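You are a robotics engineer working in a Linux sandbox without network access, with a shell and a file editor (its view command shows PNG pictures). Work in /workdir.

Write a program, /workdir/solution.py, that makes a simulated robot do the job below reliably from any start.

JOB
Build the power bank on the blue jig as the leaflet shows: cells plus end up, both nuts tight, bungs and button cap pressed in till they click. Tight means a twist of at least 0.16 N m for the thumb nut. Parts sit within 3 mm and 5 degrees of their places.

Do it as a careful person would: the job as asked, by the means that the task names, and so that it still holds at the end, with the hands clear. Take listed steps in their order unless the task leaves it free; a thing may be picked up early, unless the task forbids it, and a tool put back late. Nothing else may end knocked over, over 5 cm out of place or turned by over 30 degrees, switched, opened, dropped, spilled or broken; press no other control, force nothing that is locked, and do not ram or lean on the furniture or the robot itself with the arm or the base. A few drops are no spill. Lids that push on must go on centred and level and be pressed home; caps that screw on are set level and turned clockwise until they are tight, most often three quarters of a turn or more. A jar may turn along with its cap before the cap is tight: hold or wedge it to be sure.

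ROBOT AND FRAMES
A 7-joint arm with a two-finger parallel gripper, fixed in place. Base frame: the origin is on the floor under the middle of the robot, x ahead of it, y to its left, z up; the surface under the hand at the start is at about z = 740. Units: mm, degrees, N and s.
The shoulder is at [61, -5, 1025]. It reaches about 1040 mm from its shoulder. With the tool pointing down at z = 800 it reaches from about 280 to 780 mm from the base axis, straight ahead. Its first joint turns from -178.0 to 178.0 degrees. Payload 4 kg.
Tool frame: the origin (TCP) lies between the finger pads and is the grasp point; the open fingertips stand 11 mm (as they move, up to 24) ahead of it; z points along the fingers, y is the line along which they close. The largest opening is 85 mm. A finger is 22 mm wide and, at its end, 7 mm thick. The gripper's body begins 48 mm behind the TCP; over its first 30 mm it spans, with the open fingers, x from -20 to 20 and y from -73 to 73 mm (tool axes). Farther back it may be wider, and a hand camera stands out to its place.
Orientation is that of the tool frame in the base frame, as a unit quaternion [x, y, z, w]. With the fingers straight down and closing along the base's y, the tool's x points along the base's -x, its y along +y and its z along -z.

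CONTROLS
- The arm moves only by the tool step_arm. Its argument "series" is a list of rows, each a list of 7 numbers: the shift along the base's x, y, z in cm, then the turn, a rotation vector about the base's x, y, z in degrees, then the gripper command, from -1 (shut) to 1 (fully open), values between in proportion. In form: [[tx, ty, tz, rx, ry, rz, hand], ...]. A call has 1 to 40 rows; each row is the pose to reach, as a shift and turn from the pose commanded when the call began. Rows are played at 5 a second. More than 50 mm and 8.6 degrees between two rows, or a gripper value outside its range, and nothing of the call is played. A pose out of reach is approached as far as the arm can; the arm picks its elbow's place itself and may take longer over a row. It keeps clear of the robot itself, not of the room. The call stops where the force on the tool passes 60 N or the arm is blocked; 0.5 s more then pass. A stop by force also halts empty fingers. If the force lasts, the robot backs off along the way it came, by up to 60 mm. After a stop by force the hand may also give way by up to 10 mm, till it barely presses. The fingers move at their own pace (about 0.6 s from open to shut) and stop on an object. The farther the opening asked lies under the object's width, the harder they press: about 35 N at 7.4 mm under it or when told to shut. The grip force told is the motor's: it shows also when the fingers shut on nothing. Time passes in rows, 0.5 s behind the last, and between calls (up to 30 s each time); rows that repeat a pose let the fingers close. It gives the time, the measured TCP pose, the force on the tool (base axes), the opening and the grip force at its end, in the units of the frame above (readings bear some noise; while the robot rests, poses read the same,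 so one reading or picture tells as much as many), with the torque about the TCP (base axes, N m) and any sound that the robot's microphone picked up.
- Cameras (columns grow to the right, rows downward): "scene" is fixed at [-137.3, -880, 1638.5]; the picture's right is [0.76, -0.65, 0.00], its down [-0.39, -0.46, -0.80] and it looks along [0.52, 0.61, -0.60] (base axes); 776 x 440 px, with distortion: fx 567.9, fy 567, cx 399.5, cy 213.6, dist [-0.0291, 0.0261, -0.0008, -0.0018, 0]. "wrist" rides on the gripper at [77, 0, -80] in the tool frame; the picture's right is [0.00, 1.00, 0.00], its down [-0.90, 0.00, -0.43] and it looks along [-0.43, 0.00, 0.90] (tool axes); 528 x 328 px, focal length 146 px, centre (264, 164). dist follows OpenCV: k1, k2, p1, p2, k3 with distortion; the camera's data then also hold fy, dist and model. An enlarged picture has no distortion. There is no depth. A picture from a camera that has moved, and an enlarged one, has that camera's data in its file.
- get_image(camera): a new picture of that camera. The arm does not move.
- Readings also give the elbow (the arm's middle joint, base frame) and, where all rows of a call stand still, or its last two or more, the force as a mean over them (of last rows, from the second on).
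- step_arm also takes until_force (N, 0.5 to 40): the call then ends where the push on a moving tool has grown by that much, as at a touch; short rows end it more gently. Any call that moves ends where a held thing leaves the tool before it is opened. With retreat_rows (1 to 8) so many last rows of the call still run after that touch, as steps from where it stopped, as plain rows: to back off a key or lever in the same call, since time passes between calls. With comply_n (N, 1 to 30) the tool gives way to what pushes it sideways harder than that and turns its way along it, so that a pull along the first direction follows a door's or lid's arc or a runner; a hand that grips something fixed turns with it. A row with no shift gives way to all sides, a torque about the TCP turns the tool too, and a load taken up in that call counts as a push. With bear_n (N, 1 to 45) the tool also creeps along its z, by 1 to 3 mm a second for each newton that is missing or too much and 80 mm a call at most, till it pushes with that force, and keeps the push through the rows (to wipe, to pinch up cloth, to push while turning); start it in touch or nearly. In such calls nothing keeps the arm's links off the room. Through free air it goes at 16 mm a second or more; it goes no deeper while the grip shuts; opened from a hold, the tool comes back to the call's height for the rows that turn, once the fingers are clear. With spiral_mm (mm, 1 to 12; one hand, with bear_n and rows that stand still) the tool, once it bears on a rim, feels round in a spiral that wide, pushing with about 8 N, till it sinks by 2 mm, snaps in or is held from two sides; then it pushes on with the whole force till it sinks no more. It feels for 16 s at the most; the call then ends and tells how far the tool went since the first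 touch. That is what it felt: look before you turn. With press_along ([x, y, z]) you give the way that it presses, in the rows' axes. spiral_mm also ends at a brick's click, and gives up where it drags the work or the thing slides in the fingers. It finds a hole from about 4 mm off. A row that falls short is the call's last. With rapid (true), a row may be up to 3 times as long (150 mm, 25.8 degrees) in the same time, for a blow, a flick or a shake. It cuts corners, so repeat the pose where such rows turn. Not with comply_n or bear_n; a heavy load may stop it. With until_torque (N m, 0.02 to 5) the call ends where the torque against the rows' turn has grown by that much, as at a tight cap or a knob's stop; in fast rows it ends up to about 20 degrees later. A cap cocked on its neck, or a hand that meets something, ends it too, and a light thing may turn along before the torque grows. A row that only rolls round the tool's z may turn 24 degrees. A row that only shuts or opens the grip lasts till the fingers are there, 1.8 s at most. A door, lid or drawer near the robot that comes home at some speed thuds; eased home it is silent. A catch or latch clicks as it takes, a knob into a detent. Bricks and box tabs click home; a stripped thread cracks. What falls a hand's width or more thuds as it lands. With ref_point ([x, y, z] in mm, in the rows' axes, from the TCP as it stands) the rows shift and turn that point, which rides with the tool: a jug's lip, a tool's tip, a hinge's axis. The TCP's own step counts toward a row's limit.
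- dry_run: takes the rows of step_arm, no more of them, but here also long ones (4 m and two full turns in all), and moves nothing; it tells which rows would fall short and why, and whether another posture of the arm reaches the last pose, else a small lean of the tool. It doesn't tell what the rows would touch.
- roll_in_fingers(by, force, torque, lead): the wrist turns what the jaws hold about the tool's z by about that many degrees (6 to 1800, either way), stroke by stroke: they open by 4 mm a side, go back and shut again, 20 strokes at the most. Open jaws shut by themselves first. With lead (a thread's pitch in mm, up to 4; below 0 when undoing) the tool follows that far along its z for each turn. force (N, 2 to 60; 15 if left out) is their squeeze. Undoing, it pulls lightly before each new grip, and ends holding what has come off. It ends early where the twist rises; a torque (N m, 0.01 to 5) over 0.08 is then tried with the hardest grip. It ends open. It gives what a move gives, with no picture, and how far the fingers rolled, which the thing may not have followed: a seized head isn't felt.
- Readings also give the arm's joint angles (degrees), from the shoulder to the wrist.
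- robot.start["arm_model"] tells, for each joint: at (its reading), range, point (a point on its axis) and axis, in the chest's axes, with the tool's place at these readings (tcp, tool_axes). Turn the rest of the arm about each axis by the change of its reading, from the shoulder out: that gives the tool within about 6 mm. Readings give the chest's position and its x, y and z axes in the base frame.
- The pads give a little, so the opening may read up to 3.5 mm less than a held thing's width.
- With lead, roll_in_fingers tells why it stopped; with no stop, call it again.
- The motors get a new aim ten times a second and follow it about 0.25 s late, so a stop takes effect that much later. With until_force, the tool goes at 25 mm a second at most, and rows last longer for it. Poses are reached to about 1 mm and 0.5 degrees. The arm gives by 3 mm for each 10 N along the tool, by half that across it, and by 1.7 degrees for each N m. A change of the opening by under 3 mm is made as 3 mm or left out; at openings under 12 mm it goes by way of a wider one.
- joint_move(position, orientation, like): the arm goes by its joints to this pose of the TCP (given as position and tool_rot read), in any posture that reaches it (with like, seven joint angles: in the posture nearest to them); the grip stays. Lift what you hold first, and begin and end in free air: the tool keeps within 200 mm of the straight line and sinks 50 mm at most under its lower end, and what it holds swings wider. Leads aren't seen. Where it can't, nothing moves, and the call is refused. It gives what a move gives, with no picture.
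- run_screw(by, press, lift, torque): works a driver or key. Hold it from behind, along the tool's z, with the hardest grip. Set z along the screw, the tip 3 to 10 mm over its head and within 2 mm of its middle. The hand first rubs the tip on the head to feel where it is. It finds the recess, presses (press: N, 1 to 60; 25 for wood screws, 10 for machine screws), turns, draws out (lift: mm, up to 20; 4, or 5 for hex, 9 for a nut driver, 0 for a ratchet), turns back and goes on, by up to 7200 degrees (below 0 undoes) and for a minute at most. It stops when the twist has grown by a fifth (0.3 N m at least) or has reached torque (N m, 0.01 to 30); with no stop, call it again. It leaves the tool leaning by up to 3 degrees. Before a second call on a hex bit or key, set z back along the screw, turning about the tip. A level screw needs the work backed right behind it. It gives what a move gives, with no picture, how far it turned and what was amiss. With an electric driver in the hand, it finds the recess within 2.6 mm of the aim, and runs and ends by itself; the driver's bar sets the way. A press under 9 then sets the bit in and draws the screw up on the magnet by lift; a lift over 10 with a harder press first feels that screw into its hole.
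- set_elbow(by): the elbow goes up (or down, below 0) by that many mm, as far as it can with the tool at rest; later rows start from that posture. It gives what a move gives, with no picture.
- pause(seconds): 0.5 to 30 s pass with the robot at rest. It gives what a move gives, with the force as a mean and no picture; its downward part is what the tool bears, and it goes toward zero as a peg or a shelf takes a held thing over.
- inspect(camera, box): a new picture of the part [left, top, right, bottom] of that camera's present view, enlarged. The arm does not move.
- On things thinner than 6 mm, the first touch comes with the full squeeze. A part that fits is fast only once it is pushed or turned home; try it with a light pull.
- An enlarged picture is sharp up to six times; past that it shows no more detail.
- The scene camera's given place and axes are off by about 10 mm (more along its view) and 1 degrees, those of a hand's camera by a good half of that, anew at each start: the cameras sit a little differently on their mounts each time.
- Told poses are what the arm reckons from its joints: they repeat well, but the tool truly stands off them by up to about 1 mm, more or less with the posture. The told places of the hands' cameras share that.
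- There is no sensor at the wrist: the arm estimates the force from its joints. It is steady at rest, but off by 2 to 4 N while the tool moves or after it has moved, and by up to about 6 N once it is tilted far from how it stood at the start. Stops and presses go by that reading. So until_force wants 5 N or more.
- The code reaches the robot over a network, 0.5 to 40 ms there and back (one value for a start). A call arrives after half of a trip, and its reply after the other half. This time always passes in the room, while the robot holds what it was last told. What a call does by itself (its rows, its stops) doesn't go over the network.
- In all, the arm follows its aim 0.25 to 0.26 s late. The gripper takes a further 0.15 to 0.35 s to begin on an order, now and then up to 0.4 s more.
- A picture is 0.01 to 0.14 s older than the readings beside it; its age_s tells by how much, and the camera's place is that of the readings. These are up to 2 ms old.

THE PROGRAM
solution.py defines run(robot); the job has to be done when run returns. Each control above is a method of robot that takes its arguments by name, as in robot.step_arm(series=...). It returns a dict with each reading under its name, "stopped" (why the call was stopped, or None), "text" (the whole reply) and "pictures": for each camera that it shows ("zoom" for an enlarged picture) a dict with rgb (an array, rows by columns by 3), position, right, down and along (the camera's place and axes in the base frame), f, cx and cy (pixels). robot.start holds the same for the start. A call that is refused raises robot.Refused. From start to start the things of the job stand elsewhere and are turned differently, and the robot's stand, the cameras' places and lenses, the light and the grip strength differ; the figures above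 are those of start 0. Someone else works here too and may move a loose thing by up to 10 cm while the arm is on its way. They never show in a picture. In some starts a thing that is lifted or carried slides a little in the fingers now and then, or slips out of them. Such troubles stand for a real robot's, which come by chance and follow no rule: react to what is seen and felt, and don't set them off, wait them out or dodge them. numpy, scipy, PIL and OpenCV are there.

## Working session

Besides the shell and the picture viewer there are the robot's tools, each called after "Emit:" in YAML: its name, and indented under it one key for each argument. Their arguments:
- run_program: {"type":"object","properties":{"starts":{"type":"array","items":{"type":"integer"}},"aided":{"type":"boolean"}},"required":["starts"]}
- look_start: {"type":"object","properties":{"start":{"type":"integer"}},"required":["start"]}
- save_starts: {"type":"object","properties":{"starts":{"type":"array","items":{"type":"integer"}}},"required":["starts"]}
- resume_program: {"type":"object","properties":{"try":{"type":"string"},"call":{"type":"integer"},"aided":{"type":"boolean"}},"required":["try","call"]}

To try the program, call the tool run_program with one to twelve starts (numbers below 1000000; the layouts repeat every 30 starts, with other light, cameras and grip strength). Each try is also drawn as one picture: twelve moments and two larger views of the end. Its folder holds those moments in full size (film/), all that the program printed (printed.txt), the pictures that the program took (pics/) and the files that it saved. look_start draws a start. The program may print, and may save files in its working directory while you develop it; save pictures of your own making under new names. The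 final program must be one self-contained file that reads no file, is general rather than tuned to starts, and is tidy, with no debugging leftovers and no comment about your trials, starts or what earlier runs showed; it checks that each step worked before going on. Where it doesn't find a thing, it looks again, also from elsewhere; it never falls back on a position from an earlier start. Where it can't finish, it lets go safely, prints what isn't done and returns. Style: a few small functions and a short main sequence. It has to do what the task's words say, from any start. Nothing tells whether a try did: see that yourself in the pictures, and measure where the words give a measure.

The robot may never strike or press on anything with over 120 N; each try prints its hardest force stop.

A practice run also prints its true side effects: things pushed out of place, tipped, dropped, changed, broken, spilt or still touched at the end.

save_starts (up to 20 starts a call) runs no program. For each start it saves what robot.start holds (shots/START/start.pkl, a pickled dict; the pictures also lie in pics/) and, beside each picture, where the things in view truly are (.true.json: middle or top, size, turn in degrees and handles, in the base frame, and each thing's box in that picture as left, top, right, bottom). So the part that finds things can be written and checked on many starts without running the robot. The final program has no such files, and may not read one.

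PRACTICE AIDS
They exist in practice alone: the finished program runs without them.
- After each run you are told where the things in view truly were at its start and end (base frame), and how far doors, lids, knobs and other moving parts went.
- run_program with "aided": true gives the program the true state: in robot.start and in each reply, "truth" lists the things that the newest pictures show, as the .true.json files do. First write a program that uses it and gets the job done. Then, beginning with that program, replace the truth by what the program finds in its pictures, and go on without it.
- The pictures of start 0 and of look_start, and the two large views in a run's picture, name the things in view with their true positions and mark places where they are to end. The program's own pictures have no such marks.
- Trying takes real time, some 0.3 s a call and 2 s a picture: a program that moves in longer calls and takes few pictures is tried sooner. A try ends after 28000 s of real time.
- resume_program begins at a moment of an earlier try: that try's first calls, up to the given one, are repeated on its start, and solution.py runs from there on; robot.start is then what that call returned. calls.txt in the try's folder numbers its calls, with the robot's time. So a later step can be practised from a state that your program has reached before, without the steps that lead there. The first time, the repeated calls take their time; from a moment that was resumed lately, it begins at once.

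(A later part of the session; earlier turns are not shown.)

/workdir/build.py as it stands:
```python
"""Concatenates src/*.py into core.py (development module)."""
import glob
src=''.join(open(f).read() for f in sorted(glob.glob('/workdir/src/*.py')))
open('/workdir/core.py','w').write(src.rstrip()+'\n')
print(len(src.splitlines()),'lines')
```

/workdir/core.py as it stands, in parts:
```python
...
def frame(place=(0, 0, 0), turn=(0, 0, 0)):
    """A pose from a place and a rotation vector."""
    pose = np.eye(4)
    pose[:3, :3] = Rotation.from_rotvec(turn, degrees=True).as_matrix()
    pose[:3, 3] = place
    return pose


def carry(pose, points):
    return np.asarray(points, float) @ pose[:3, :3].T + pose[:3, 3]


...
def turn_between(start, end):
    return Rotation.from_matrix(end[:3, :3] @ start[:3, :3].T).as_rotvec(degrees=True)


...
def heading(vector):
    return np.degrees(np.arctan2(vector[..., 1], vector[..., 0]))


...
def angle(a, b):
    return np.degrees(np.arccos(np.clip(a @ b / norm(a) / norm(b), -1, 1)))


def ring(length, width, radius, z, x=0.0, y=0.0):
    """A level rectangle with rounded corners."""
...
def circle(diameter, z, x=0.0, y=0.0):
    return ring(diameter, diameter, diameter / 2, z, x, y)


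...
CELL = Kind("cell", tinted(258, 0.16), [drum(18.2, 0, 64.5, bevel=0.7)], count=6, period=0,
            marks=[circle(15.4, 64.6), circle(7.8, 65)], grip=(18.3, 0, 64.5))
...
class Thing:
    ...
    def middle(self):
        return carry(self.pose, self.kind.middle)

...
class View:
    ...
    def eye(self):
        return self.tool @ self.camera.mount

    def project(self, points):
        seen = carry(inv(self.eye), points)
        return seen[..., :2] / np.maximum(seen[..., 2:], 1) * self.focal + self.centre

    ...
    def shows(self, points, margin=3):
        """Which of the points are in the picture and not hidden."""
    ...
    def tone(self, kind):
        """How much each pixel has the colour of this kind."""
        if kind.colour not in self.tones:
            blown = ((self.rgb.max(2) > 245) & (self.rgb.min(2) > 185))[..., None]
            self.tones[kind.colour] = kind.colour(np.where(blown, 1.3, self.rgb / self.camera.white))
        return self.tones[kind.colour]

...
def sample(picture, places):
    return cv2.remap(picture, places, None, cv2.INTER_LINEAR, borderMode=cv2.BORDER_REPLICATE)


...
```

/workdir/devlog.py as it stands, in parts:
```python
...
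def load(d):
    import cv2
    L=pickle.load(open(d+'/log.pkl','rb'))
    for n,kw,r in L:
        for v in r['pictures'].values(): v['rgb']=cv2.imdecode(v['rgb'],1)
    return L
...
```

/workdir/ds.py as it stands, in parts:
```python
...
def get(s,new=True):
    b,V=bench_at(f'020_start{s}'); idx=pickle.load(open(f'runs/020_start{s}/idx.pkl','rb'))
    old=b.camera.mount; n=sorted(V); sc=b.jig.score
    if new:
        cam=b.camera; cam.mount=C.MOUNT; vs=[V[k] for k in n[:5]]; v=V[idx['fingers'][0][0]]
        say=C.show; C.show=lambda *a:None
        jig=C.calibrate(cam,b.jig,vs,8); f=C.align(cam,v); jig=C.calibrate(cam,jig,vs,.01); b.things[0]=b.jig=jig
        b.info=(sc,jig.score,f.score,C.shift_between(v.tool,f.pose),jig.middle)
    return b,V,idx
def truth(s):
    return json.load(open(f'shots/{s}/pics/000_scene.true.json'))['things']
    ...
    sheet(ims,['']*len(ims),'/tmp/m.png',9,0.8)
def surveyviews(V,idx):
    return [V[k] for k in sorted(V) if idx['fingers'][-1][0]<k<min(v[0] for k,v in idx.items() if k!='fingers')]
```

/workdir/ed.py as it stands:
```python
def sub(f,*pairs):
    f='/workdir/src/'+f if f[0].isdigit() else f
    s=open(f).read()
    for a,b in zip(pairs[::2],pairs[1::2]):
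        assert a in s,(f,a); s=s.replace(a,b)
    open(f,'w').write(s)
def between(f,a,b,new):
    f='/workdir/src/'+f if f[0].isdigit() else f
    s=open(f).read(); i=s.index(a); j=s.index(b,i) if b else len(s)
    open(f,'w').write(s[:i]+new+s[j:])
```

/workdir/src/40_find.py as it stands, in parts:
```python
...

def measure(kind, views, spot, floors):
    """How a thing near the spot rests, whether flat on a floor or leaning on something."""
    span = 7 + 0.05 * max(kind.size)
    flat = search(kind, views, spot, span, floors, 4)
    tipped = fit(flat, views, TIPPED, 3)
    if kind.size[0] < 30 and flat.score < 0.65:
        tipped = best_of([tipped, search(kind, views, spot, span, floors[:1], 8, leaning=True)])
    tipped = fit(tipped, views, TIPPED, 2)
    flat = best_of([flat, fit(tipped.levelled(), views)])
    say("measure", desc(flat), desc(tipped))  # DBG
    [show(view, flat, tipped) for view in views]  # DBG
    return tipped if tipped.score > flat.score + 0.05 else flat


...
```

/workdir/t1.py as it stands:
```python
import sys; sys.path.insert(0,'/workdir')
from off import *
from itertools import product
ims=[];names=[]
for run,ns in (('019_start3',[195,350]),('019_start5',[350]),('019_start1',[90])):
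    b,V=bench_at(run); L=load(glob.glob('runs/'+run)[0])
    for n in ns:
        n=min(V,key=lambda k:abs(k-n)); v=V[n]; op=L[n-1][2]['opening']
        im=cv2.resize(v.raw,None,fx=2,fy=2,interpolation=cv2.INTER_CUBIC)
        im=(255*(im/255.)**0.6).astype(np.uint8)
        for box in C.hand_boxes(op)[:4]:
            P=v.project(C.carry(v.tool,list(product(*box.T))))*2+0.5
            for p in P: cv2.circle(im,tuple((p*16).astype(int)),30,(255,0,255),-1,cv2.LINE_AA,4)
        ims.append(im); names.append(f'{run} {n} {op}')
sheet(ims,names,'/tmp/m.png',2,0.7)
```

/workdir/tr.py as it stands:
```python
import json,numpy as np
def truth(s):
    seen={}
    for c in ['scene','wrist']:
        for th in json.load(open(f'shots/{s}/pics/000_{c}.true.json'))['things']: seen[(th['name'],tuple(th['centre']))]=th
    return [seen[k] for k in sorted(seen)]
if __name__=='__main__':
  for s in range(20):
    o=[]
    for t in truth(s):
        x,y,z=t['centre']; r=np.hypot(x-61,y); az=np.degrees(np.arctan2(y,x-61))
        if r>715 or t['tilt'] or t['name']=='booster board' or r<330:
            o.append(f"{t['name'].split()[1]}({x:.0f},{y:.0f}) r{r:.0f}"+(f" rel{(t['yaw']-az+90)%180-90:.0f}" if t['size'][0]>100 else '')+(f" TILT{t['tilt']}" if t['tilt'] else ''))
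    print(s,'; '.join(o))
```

View /tmp/m.png

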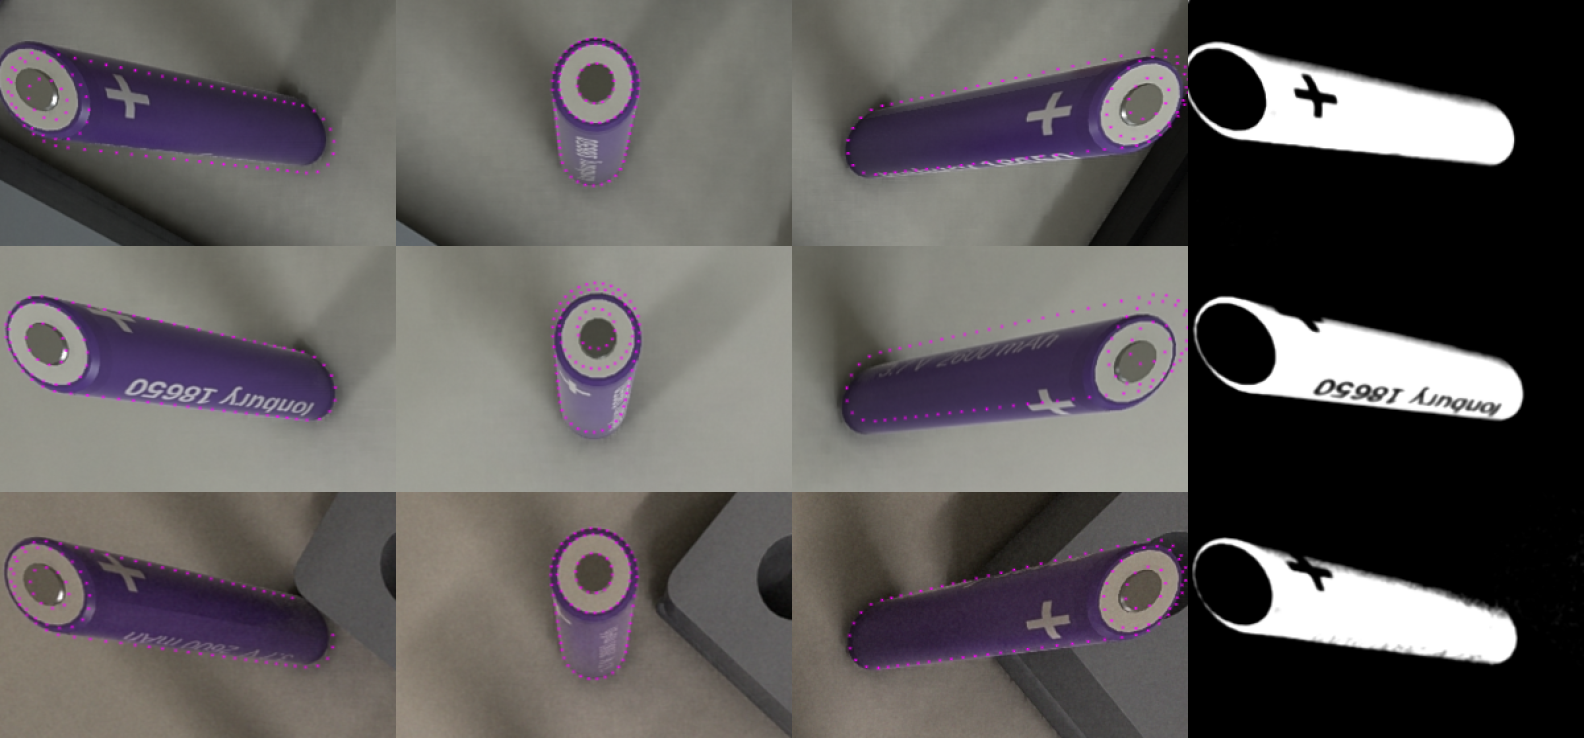

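```bash
cd /workdir && python - <<'E'
import sys; sys.path.insert(0,'/workdir')
from ed import *
sub('ds.py',"vs=[V[k] for k in n[:5]]; v=","vs=[V[k] for k in n[:5]]+[v for v in surveyviews(V,idx) if v.shows(b.jig.middle[None],10)[0]]; v=")
s=open('ds.py').read(); i=s.index('def surveyviews'); j=s.index('def truth'); open('ds.py','w').write(s[:j]+s[i:]+s[j:i])
sub('40_find.py','''def measure(kind''','''def right_end_up(cell, views):
    """The cell with its plus end on the side where the pictures show a white ring."""
    vote = 0
    for view, (z, sign) in product(views, ((CELL.size[2], 1), (0, -1))):
        points = carry(cell.pose, circle(11.5, z))
        facing = sign * np.cos(np.radians(angle(cell.pose[:3, 2], view.eye[:3, 3] - points[0])))
        tones = sample(view.tone(CELL), view.project(points)[None].astype(np.float32))[0]
        vote += sign * max(facing - 0.1, 0) * (0.5 - tones) @ view.shows(points)
    flip = frame(CELL.middle, (180 * (vote < 0), 0, 0)) @ frame(-CELL.middle)
    return Thing(CELL, cell.pose @ flip, cell.score)


def measure(kind''','''    return tipped if tipped.score > flat.score + 0.05 else flat
''','''    best = tipped if tipped.score > flat.score + 0.05 else flat
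    return right_end_up(best, views) if kind is CELL else best
''')
E
python build.py; cat > /tmp/c.py <<'E'
from ds import *
for s in S:
    b,V,idx=get(s); print(s,(b.camera.mount-C.MOUNT)[:3,3],C.turn_between(C.MOUNT,b.camera.mount),b.jig.score,C.heading(b.jig.pose[:3,0]))
E
cp /tmp/c.py t1.py; python t1.py; python t_meas.py
```

```text
1286 lines
3 [-1.91  0.08  0.29] [ 0.46  0.2  -0.26] 0.7267329906457203 90.06020229430267
6 [-1.25 -2.85  3.86] [ 0.36 -0.19 -0.35] 0.7593026149887087 90.17626740916964
7 [ 1.65 -3.07  2.79] [-0.14 -0.31 -0.17] 0.6960456000346524 89.80720838611506
8 [ 2.01  2.62 -7.71] [ 0.09 -0.09 -0.1 ] 0.7193622487493954 89.82075647292515
9 [ 5.75 -3.24 -4.66] [-0.28 -0.23  0.15] 0.69343001336032 89.82231658468666
11 [ 1.69  2.22 -2.87] [0.53 0.35 0.31] 0.7161186845280844 89.88035590396306
13 [ 2.18 10.08  3.46] [-0.58 -0.16  0.11] 0.7306948255792458 89.86762196785054
14 [ 2.    1.19 -2.14] [-0.19  0.19  0.28] 0.668035783349292 89.94887600678489
16 [-0.75 -2.24 -2.97] [-1.   -0.27 -0.31] 0.7207142094476153 89.92384550942393
18 [-0.99  7.34 -3.81] [-0.2  -0.21 -0.08] 0.738822700723365 89.96252474155578
cell         n29 score min 0.54 med 0.66 | margin min -0.00 med 0.07 | err max 2.0 low -0.0+-0.4 max 1.3 t4.1s | tilted []
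pillar       n19 score min 0.59 med 0.74 | margin min 0.45 med 0.61 | err max 1.7 low 0.6+-0.3 max 1.6 t2.0s | tilted []
bung         n18 score min 0.63 med 0.73 | margin min 0.32 med 0.42 | err max 0.0 low 0.3+-0.2 max 0.7 t4.6s | tilted []
button cap   n10 score min 0.46 med 0.64 | margin min 0.17 med 0.37 | err max 0.0 low -0.1+-0.4 max 0.8 t2.3s | tilted []
thumb nut    n19 score min 0.56 med 0.67 | margin min 0.22 med 0.35 | err max 1.7 low 0.2+-0.2 max 0.6 t1.9s | tilted []
spacer       n20 score min 0.36 med 0.61 | margin min 0.13 med 0.35 | err max 1.3 low 0.4+-0.4 max 1.8 t1.9s | tilted [(7, 23, 90, 0.54)]
```

```bash
cd /workdir && python - <<'E'
import json,glob,collections
c=collections.defaultdict(list)
for s in range(20):
    seen={}
    for f in glob.glob(f'shots/{s}/pics/*.true.json'):
        for t in json.load(open(f))['things']: seen[(t['name'],tuple(t['centre']))]=t
    for t in seen.values(): c[t['name']].append((s,t['tilt'],t['foot_top_z'][0]))
for n,L in c.items():
    print(n,len(L),'floors',collections.Counter(l[2] for l in L),'tilted',[l for l in L if l[1]>2])
E
cat t_disc.py; ls /tmp/*.pkl
```

```text
cell cradle 20 floors Counter({740.0: 20}) tilted []
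round cell 119 floors Counter({740.0: 93, 748.0: 26}) tilted []
brass pillar 38 floors Counter({740.0: 37, 748.0: 1}) tilted []
nylon spacer 36 floors Counter({740.0: 30, 748.0: 3, 738.0: 2, 739.0: 1}) tilted [(0, 90, 739.0), (2, 90, 738.0), (7, 90, 738.0), (18, 180, 740.0)]
contact bar 20 floors Counter({756.0: 20}) tilted []
booster board 20 floors Counter({756.0: 20}) tilted []
case sleeve 20 floors Counter({740.0: 20}) tilted []
port lid 20 floors Counter({756.0: 20}) tilted []
thumb nut 27 floors Counter({740.0: 23, 748.0: 3, 738.0: 1}) tilted [(2, 33, 738.0)]
from off import *
from tr import truth
import time,sys,pickle
from numpy.linalg import norm
NAMES={'cradle':'cell cradle','cell':'round cell','pillar':'brass pillar','contact bar':'contact bar','spacer':'nylon spacer','board':'booster board','sleeve':'case sleeve','lid':'port lid','thumb nut':'thumb nut'}
def one(s):
    cv2.setNumThreads(1)
    t0=time.time(); b,vs=bench_of(s); known=b.things; o=f'{s}:'; T=truth(s)
    for k in (C.LEAFLET,C.TRAY,C.RACK,C.SLEEVE,C.BAR,C.BOARD,C.CRADLE,C.LID,C.CELL,C.PILLAR,C.BUNG,C.CAP,C.NUT,C.SPACER):
        f=b.discover(k,vs); known+=f[:k.count]
        o+=f" {k.name.split()[-1][:4]} {f[min(k.count,len(f))-1].score*100 if f else 0:.0f}/{f[k.count].score*100 if len(f)>k.count else 0:.0f}"
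        if len(f)<k.count: o+='MISSING'
        for t in T:
            if t['name']==NAMES.get(k.name):
                d=min([norm((g.middle-t['centre'])[:2]) for g in f[:k.count]]+[999])
                if d>3: o+=f'[ERR{d:.0f}]'
        if k.count==1 and k is not C.CAP or k in (C.CELL,C.PILLAR):
            for g in f[:k.count]:
                if g.pose[2,2]<.99: o+='[TILT]'
    ims=[]; pickle.dump([(t.kind.name,t.pose,t.score) for t in known],open(f'/tmp/things{s}.pkl','wb'))
    for t in known[-7:]:
        v=min(vs,key=lambda v:np.abs((v.project(t.middle)-(264,164))/(264,164)).max())
        im=cv2.resize(v.raw,None,fx=3,fy=3,interpolation=cv2.INTER_CUBIC)
        P=C.carry(t.pose,v.outline(t.kind,t.pose,40)[0])
        for p in v.project(P)*3+1: cv2.circle(im,tuple((p*16).astype(int)),8,(255,0,255),-1,cv2.LINE_AA,4)
        ims.append(cv2.getRectSubPix(im,(120,120),tuple(map(float,v.project(t.middle)*3))))
    return o+f' {time.time()-t0:.0f}s',np.hstack(ims)
if __name__=='__main__':
    from multiprocessing import Pool
    S=[int(a) for a in sys.argv[1:]] or [s for s in range(20) if s not in (1,15,18,19)]
    R=Pool(2).map(one,S,1)
    for o,_ in R: print(o)
    I=[r[1] for r in R]; I+=[I[0]*0]*(len(I)%2)
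    cv2.imwrite('/tmp/m.png',np.vstack([np.hstack([a,np.zeros((120,10,3),np.uint8),b]) for a,b in zip(I[::2],I[1::2])])[...,::-1])
/tmp/fing.pkl
/tmp/meas.pkl
/tmp/mount0.pkl
/tmp/things0.pkl
/tmp/things10.pkl
/tmp/things11.pkl
/tmp/things12.pkl
/tmp/things13.pkl
/tmp/things14.pkl
/tmp/things16.pkl
/tmp/things17.pkl
/tmp/things2.pkl
/tmp/things3.pkl
/tmp/things4.pkl
/tmp/things5.pkl
/tmp/things6.pkl
/tmp/things7.pkl
/tmp/things8.pkl
/tmp/things9.pkl
```

```bash
cd /workdir && for s in 3 5; do grep -h -B3 " grip " runs/019_start$s/trace.txt | grep -E "plan|grip" | awk '{if($2=="plan")w=$4; else printf "%s:%s/%s ", w,$3,$4}'; echo; done; grep -h "roll" runs/019_start5/trace.txt | head -5 | cut -c1-600; grep -h "press" runs/019_start3/trace.txt | head -3 | cut -c1-500; tail -n 12 runs/019_start3/trace.txt | cut -c1-220; for s in 1 2 3 4 5 6; do echo -n "$s: "; grep -v "^real" runs/019_start$s/printed.txt | sort | uniq -c | tr '\n' ';' | cut -c1-400; echo; done
```

```text
26:25.9/31.2 18.3:18.0/27.7 18.3:18.4/25.3 18.3:18.4/25.3 18.3:18.4/25.4 18.3:18.0/24.9 18.3:18.0/25.3 11.6:11.2/30.3 11.6:11.2/27.2 11.6:11.2/27.3 24:24.0/35.5 11.7:11.5/27.3 11.7:11.5/32.0 24:24.0/35.1 32:31.9/31.3 32:31.9/28.3 22.4:22.8/30.6 22.4:22.8/28.6 22.4:22.8/35.3 22.4:there/is 22.4:there/is 22.4:there/is 22.4:there/is 22.4:there/is 22.4:there/is 22.4:there/is 22.4:there/is 22.4:there/is 22.4:there/is 
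26:26.0/35.5 18.3:17.9/33.3 18.3:17.9/30.3 18.3:17.9/29.8 18.3:18.5/30.4 18.3:17.9/30.2 18.3:18.5/30.6 11.6:11.7/36.3 11.6:11.7/33.0 24:23.9/42.2 11.7:12.5/34.6 11.7:11.7/38.5 24:23.9/34.3 32:32.0/37.1 32:32.0/34.3 22.4:22.9/36.0 22.4:22.1/42.0 22.4:there/is 22.4:22.1/35.0 22.4:22.9/36.1 22.4:there/is 22.4:22.9/42.6 22.4:there/is 22.4:22.1/42.5 22.4:there/is 
[359] roll [-0.92, 0.16, 3.76] : [320.0, 107.0, 1337.1] | chest position: [0.1, -0.1, 1024.8] | chest axes: [[1.0, 0.0, 0.0], [0.0, 1.0, 0.0], [0.0, 0.0, 1.0]] | fingers rolled: 930.0 | strokes: 6
[360] roll [0.08, 0.06, 3.36] : [323.0, 112.1, 1333.9] | chest position: [0.1, -0.1, 1024.8] | chest axes: [[1.0, 0.0, 0.0], [0.0, 1.0, 0.0], [0.0, 0.0, 1.0]] | fingers rolled: 900.0 | strokes: 6
[361] roll [-0.32, 0.36, 3.16] : [305.9, 57.9, 1361.0] | chest position: [0.1, -0.1, 1024.8] | chest axes: [[1.0, 0.0, 0.0], [0.0, 1.0, 0.0], [0.0, 0.0, 1.0]] | fingers rolled: 321.0 | strokes: 4 | stopped: the twist at the wrist rose to the torque asked for
[362] roll [-0.22, 0.16, 3.26] : [307.0, 59.0, 1360.9] | chest position: [0.1, -0.1, 1024.8] | chest axes: [[1.0, 0.0, 0.0], [0.0, 1.0, 0.0], [0.0, 0.0, 1.0]] | fingers rolled: 1.0 | strokes: 2 | stopped: the twist at the wrist rose to the torque asked for
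[363] roll [-0.42, 0.16, 3.56] : [307.0, 62.1, 1360.1] | chest position: [0.1, -0.1, 1024.8] | chest axes: [[1.0, 0.0, 0.0], [0.0, 1.0, 0.0], [0.0, 0.0, 1.0]] | fingers rolled: 2.0 | strokes: 2 | stopped: the twist at the wrist rose to the torque asked for
[655] measure cap(434.0,-243.1,752.0 y-12.4 t179.9 s0.71) cap(434.0,-243.1,752.2 y-12.3 t176.5 s0.70)
[655] TROUBLE there is no way to grip the button cap
[662] measure cap(433.7,-243.1,752.1 y0.4 t179.8 s0.64) cap(433.9,-243.0,752.3 y3.4 t175.3 s0.64)
[662] TROUBLE there is no way to grip the button cap
[669] measure cap(433.7,-242.9,752.0 y3.5 t179.8 s0.63) cap(433.8,-242.9,752.3 y3.5 t174.9 s0.62)
[669] TROUBLE there is no way to grip the button cap
[676] measure cap(434.1,-243.1,751.6 y-12.0 t179.8 s0.69) cap(434.2,-243.1,751.7 y-11.1 t175.2 s0.69)
[676] TROUBLE there is no way to grip the button cap
[683] measure cap(433.9,-243.2,751.9 y2.9 t179.9 s0.70) cap(434.0,-243.2,752.1 y3.7 t175.6 s0.69)
[683] TROUBLE there is no way to grip the button cap
[690] measure cap(434.0,-243.1,751.8 y2.4 t179.9 s0.65) cap(434.1,-243.0,752.0 y4.7 t174.6 s0.63)
[690] TROUBLE there is no way to grip the button cap
1:       1 Not done: a cell could not be built in;      1 cell: the arm was stopped on its way (stopped in row 5: the held thing left the tool; the commanded pose is now the measured one); trying again;      1 cell: the part did not go in; trying again;      6 cell: there is no way to grip the cell; trying again;

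2:       1 Not done: no cradle was found;      1 cradle: the cradle was not gripped; trying again;      1 cradle: the part did not go in; trying again;

3:       1 Not done: a button cap could not be built in;     10 button cap: there is no way to grip the button cap; trying again;      1 pillar: the part did not go in; trying again;

4:       1 Not done: a cell could not be built in;      1 cell: the arm was stopped on its way (stopped in row 6: the held thing left the tool; the commanded pose is now the measured one); trying again;     10 cell: there is no way to grip the cell; trying again;

5:       1 Not done: a thumb nut could not be built in;      1 thumb nut: the nut did not get tight; trying again;      5 thumb nut: the part did not go in; trying again;      4 thumb nut: there is no way to grip the thumb nut; trying again;

6:       1 Not done: a cell could not be built in;     10 cell: there is no way to grip the cell; trying again;
```

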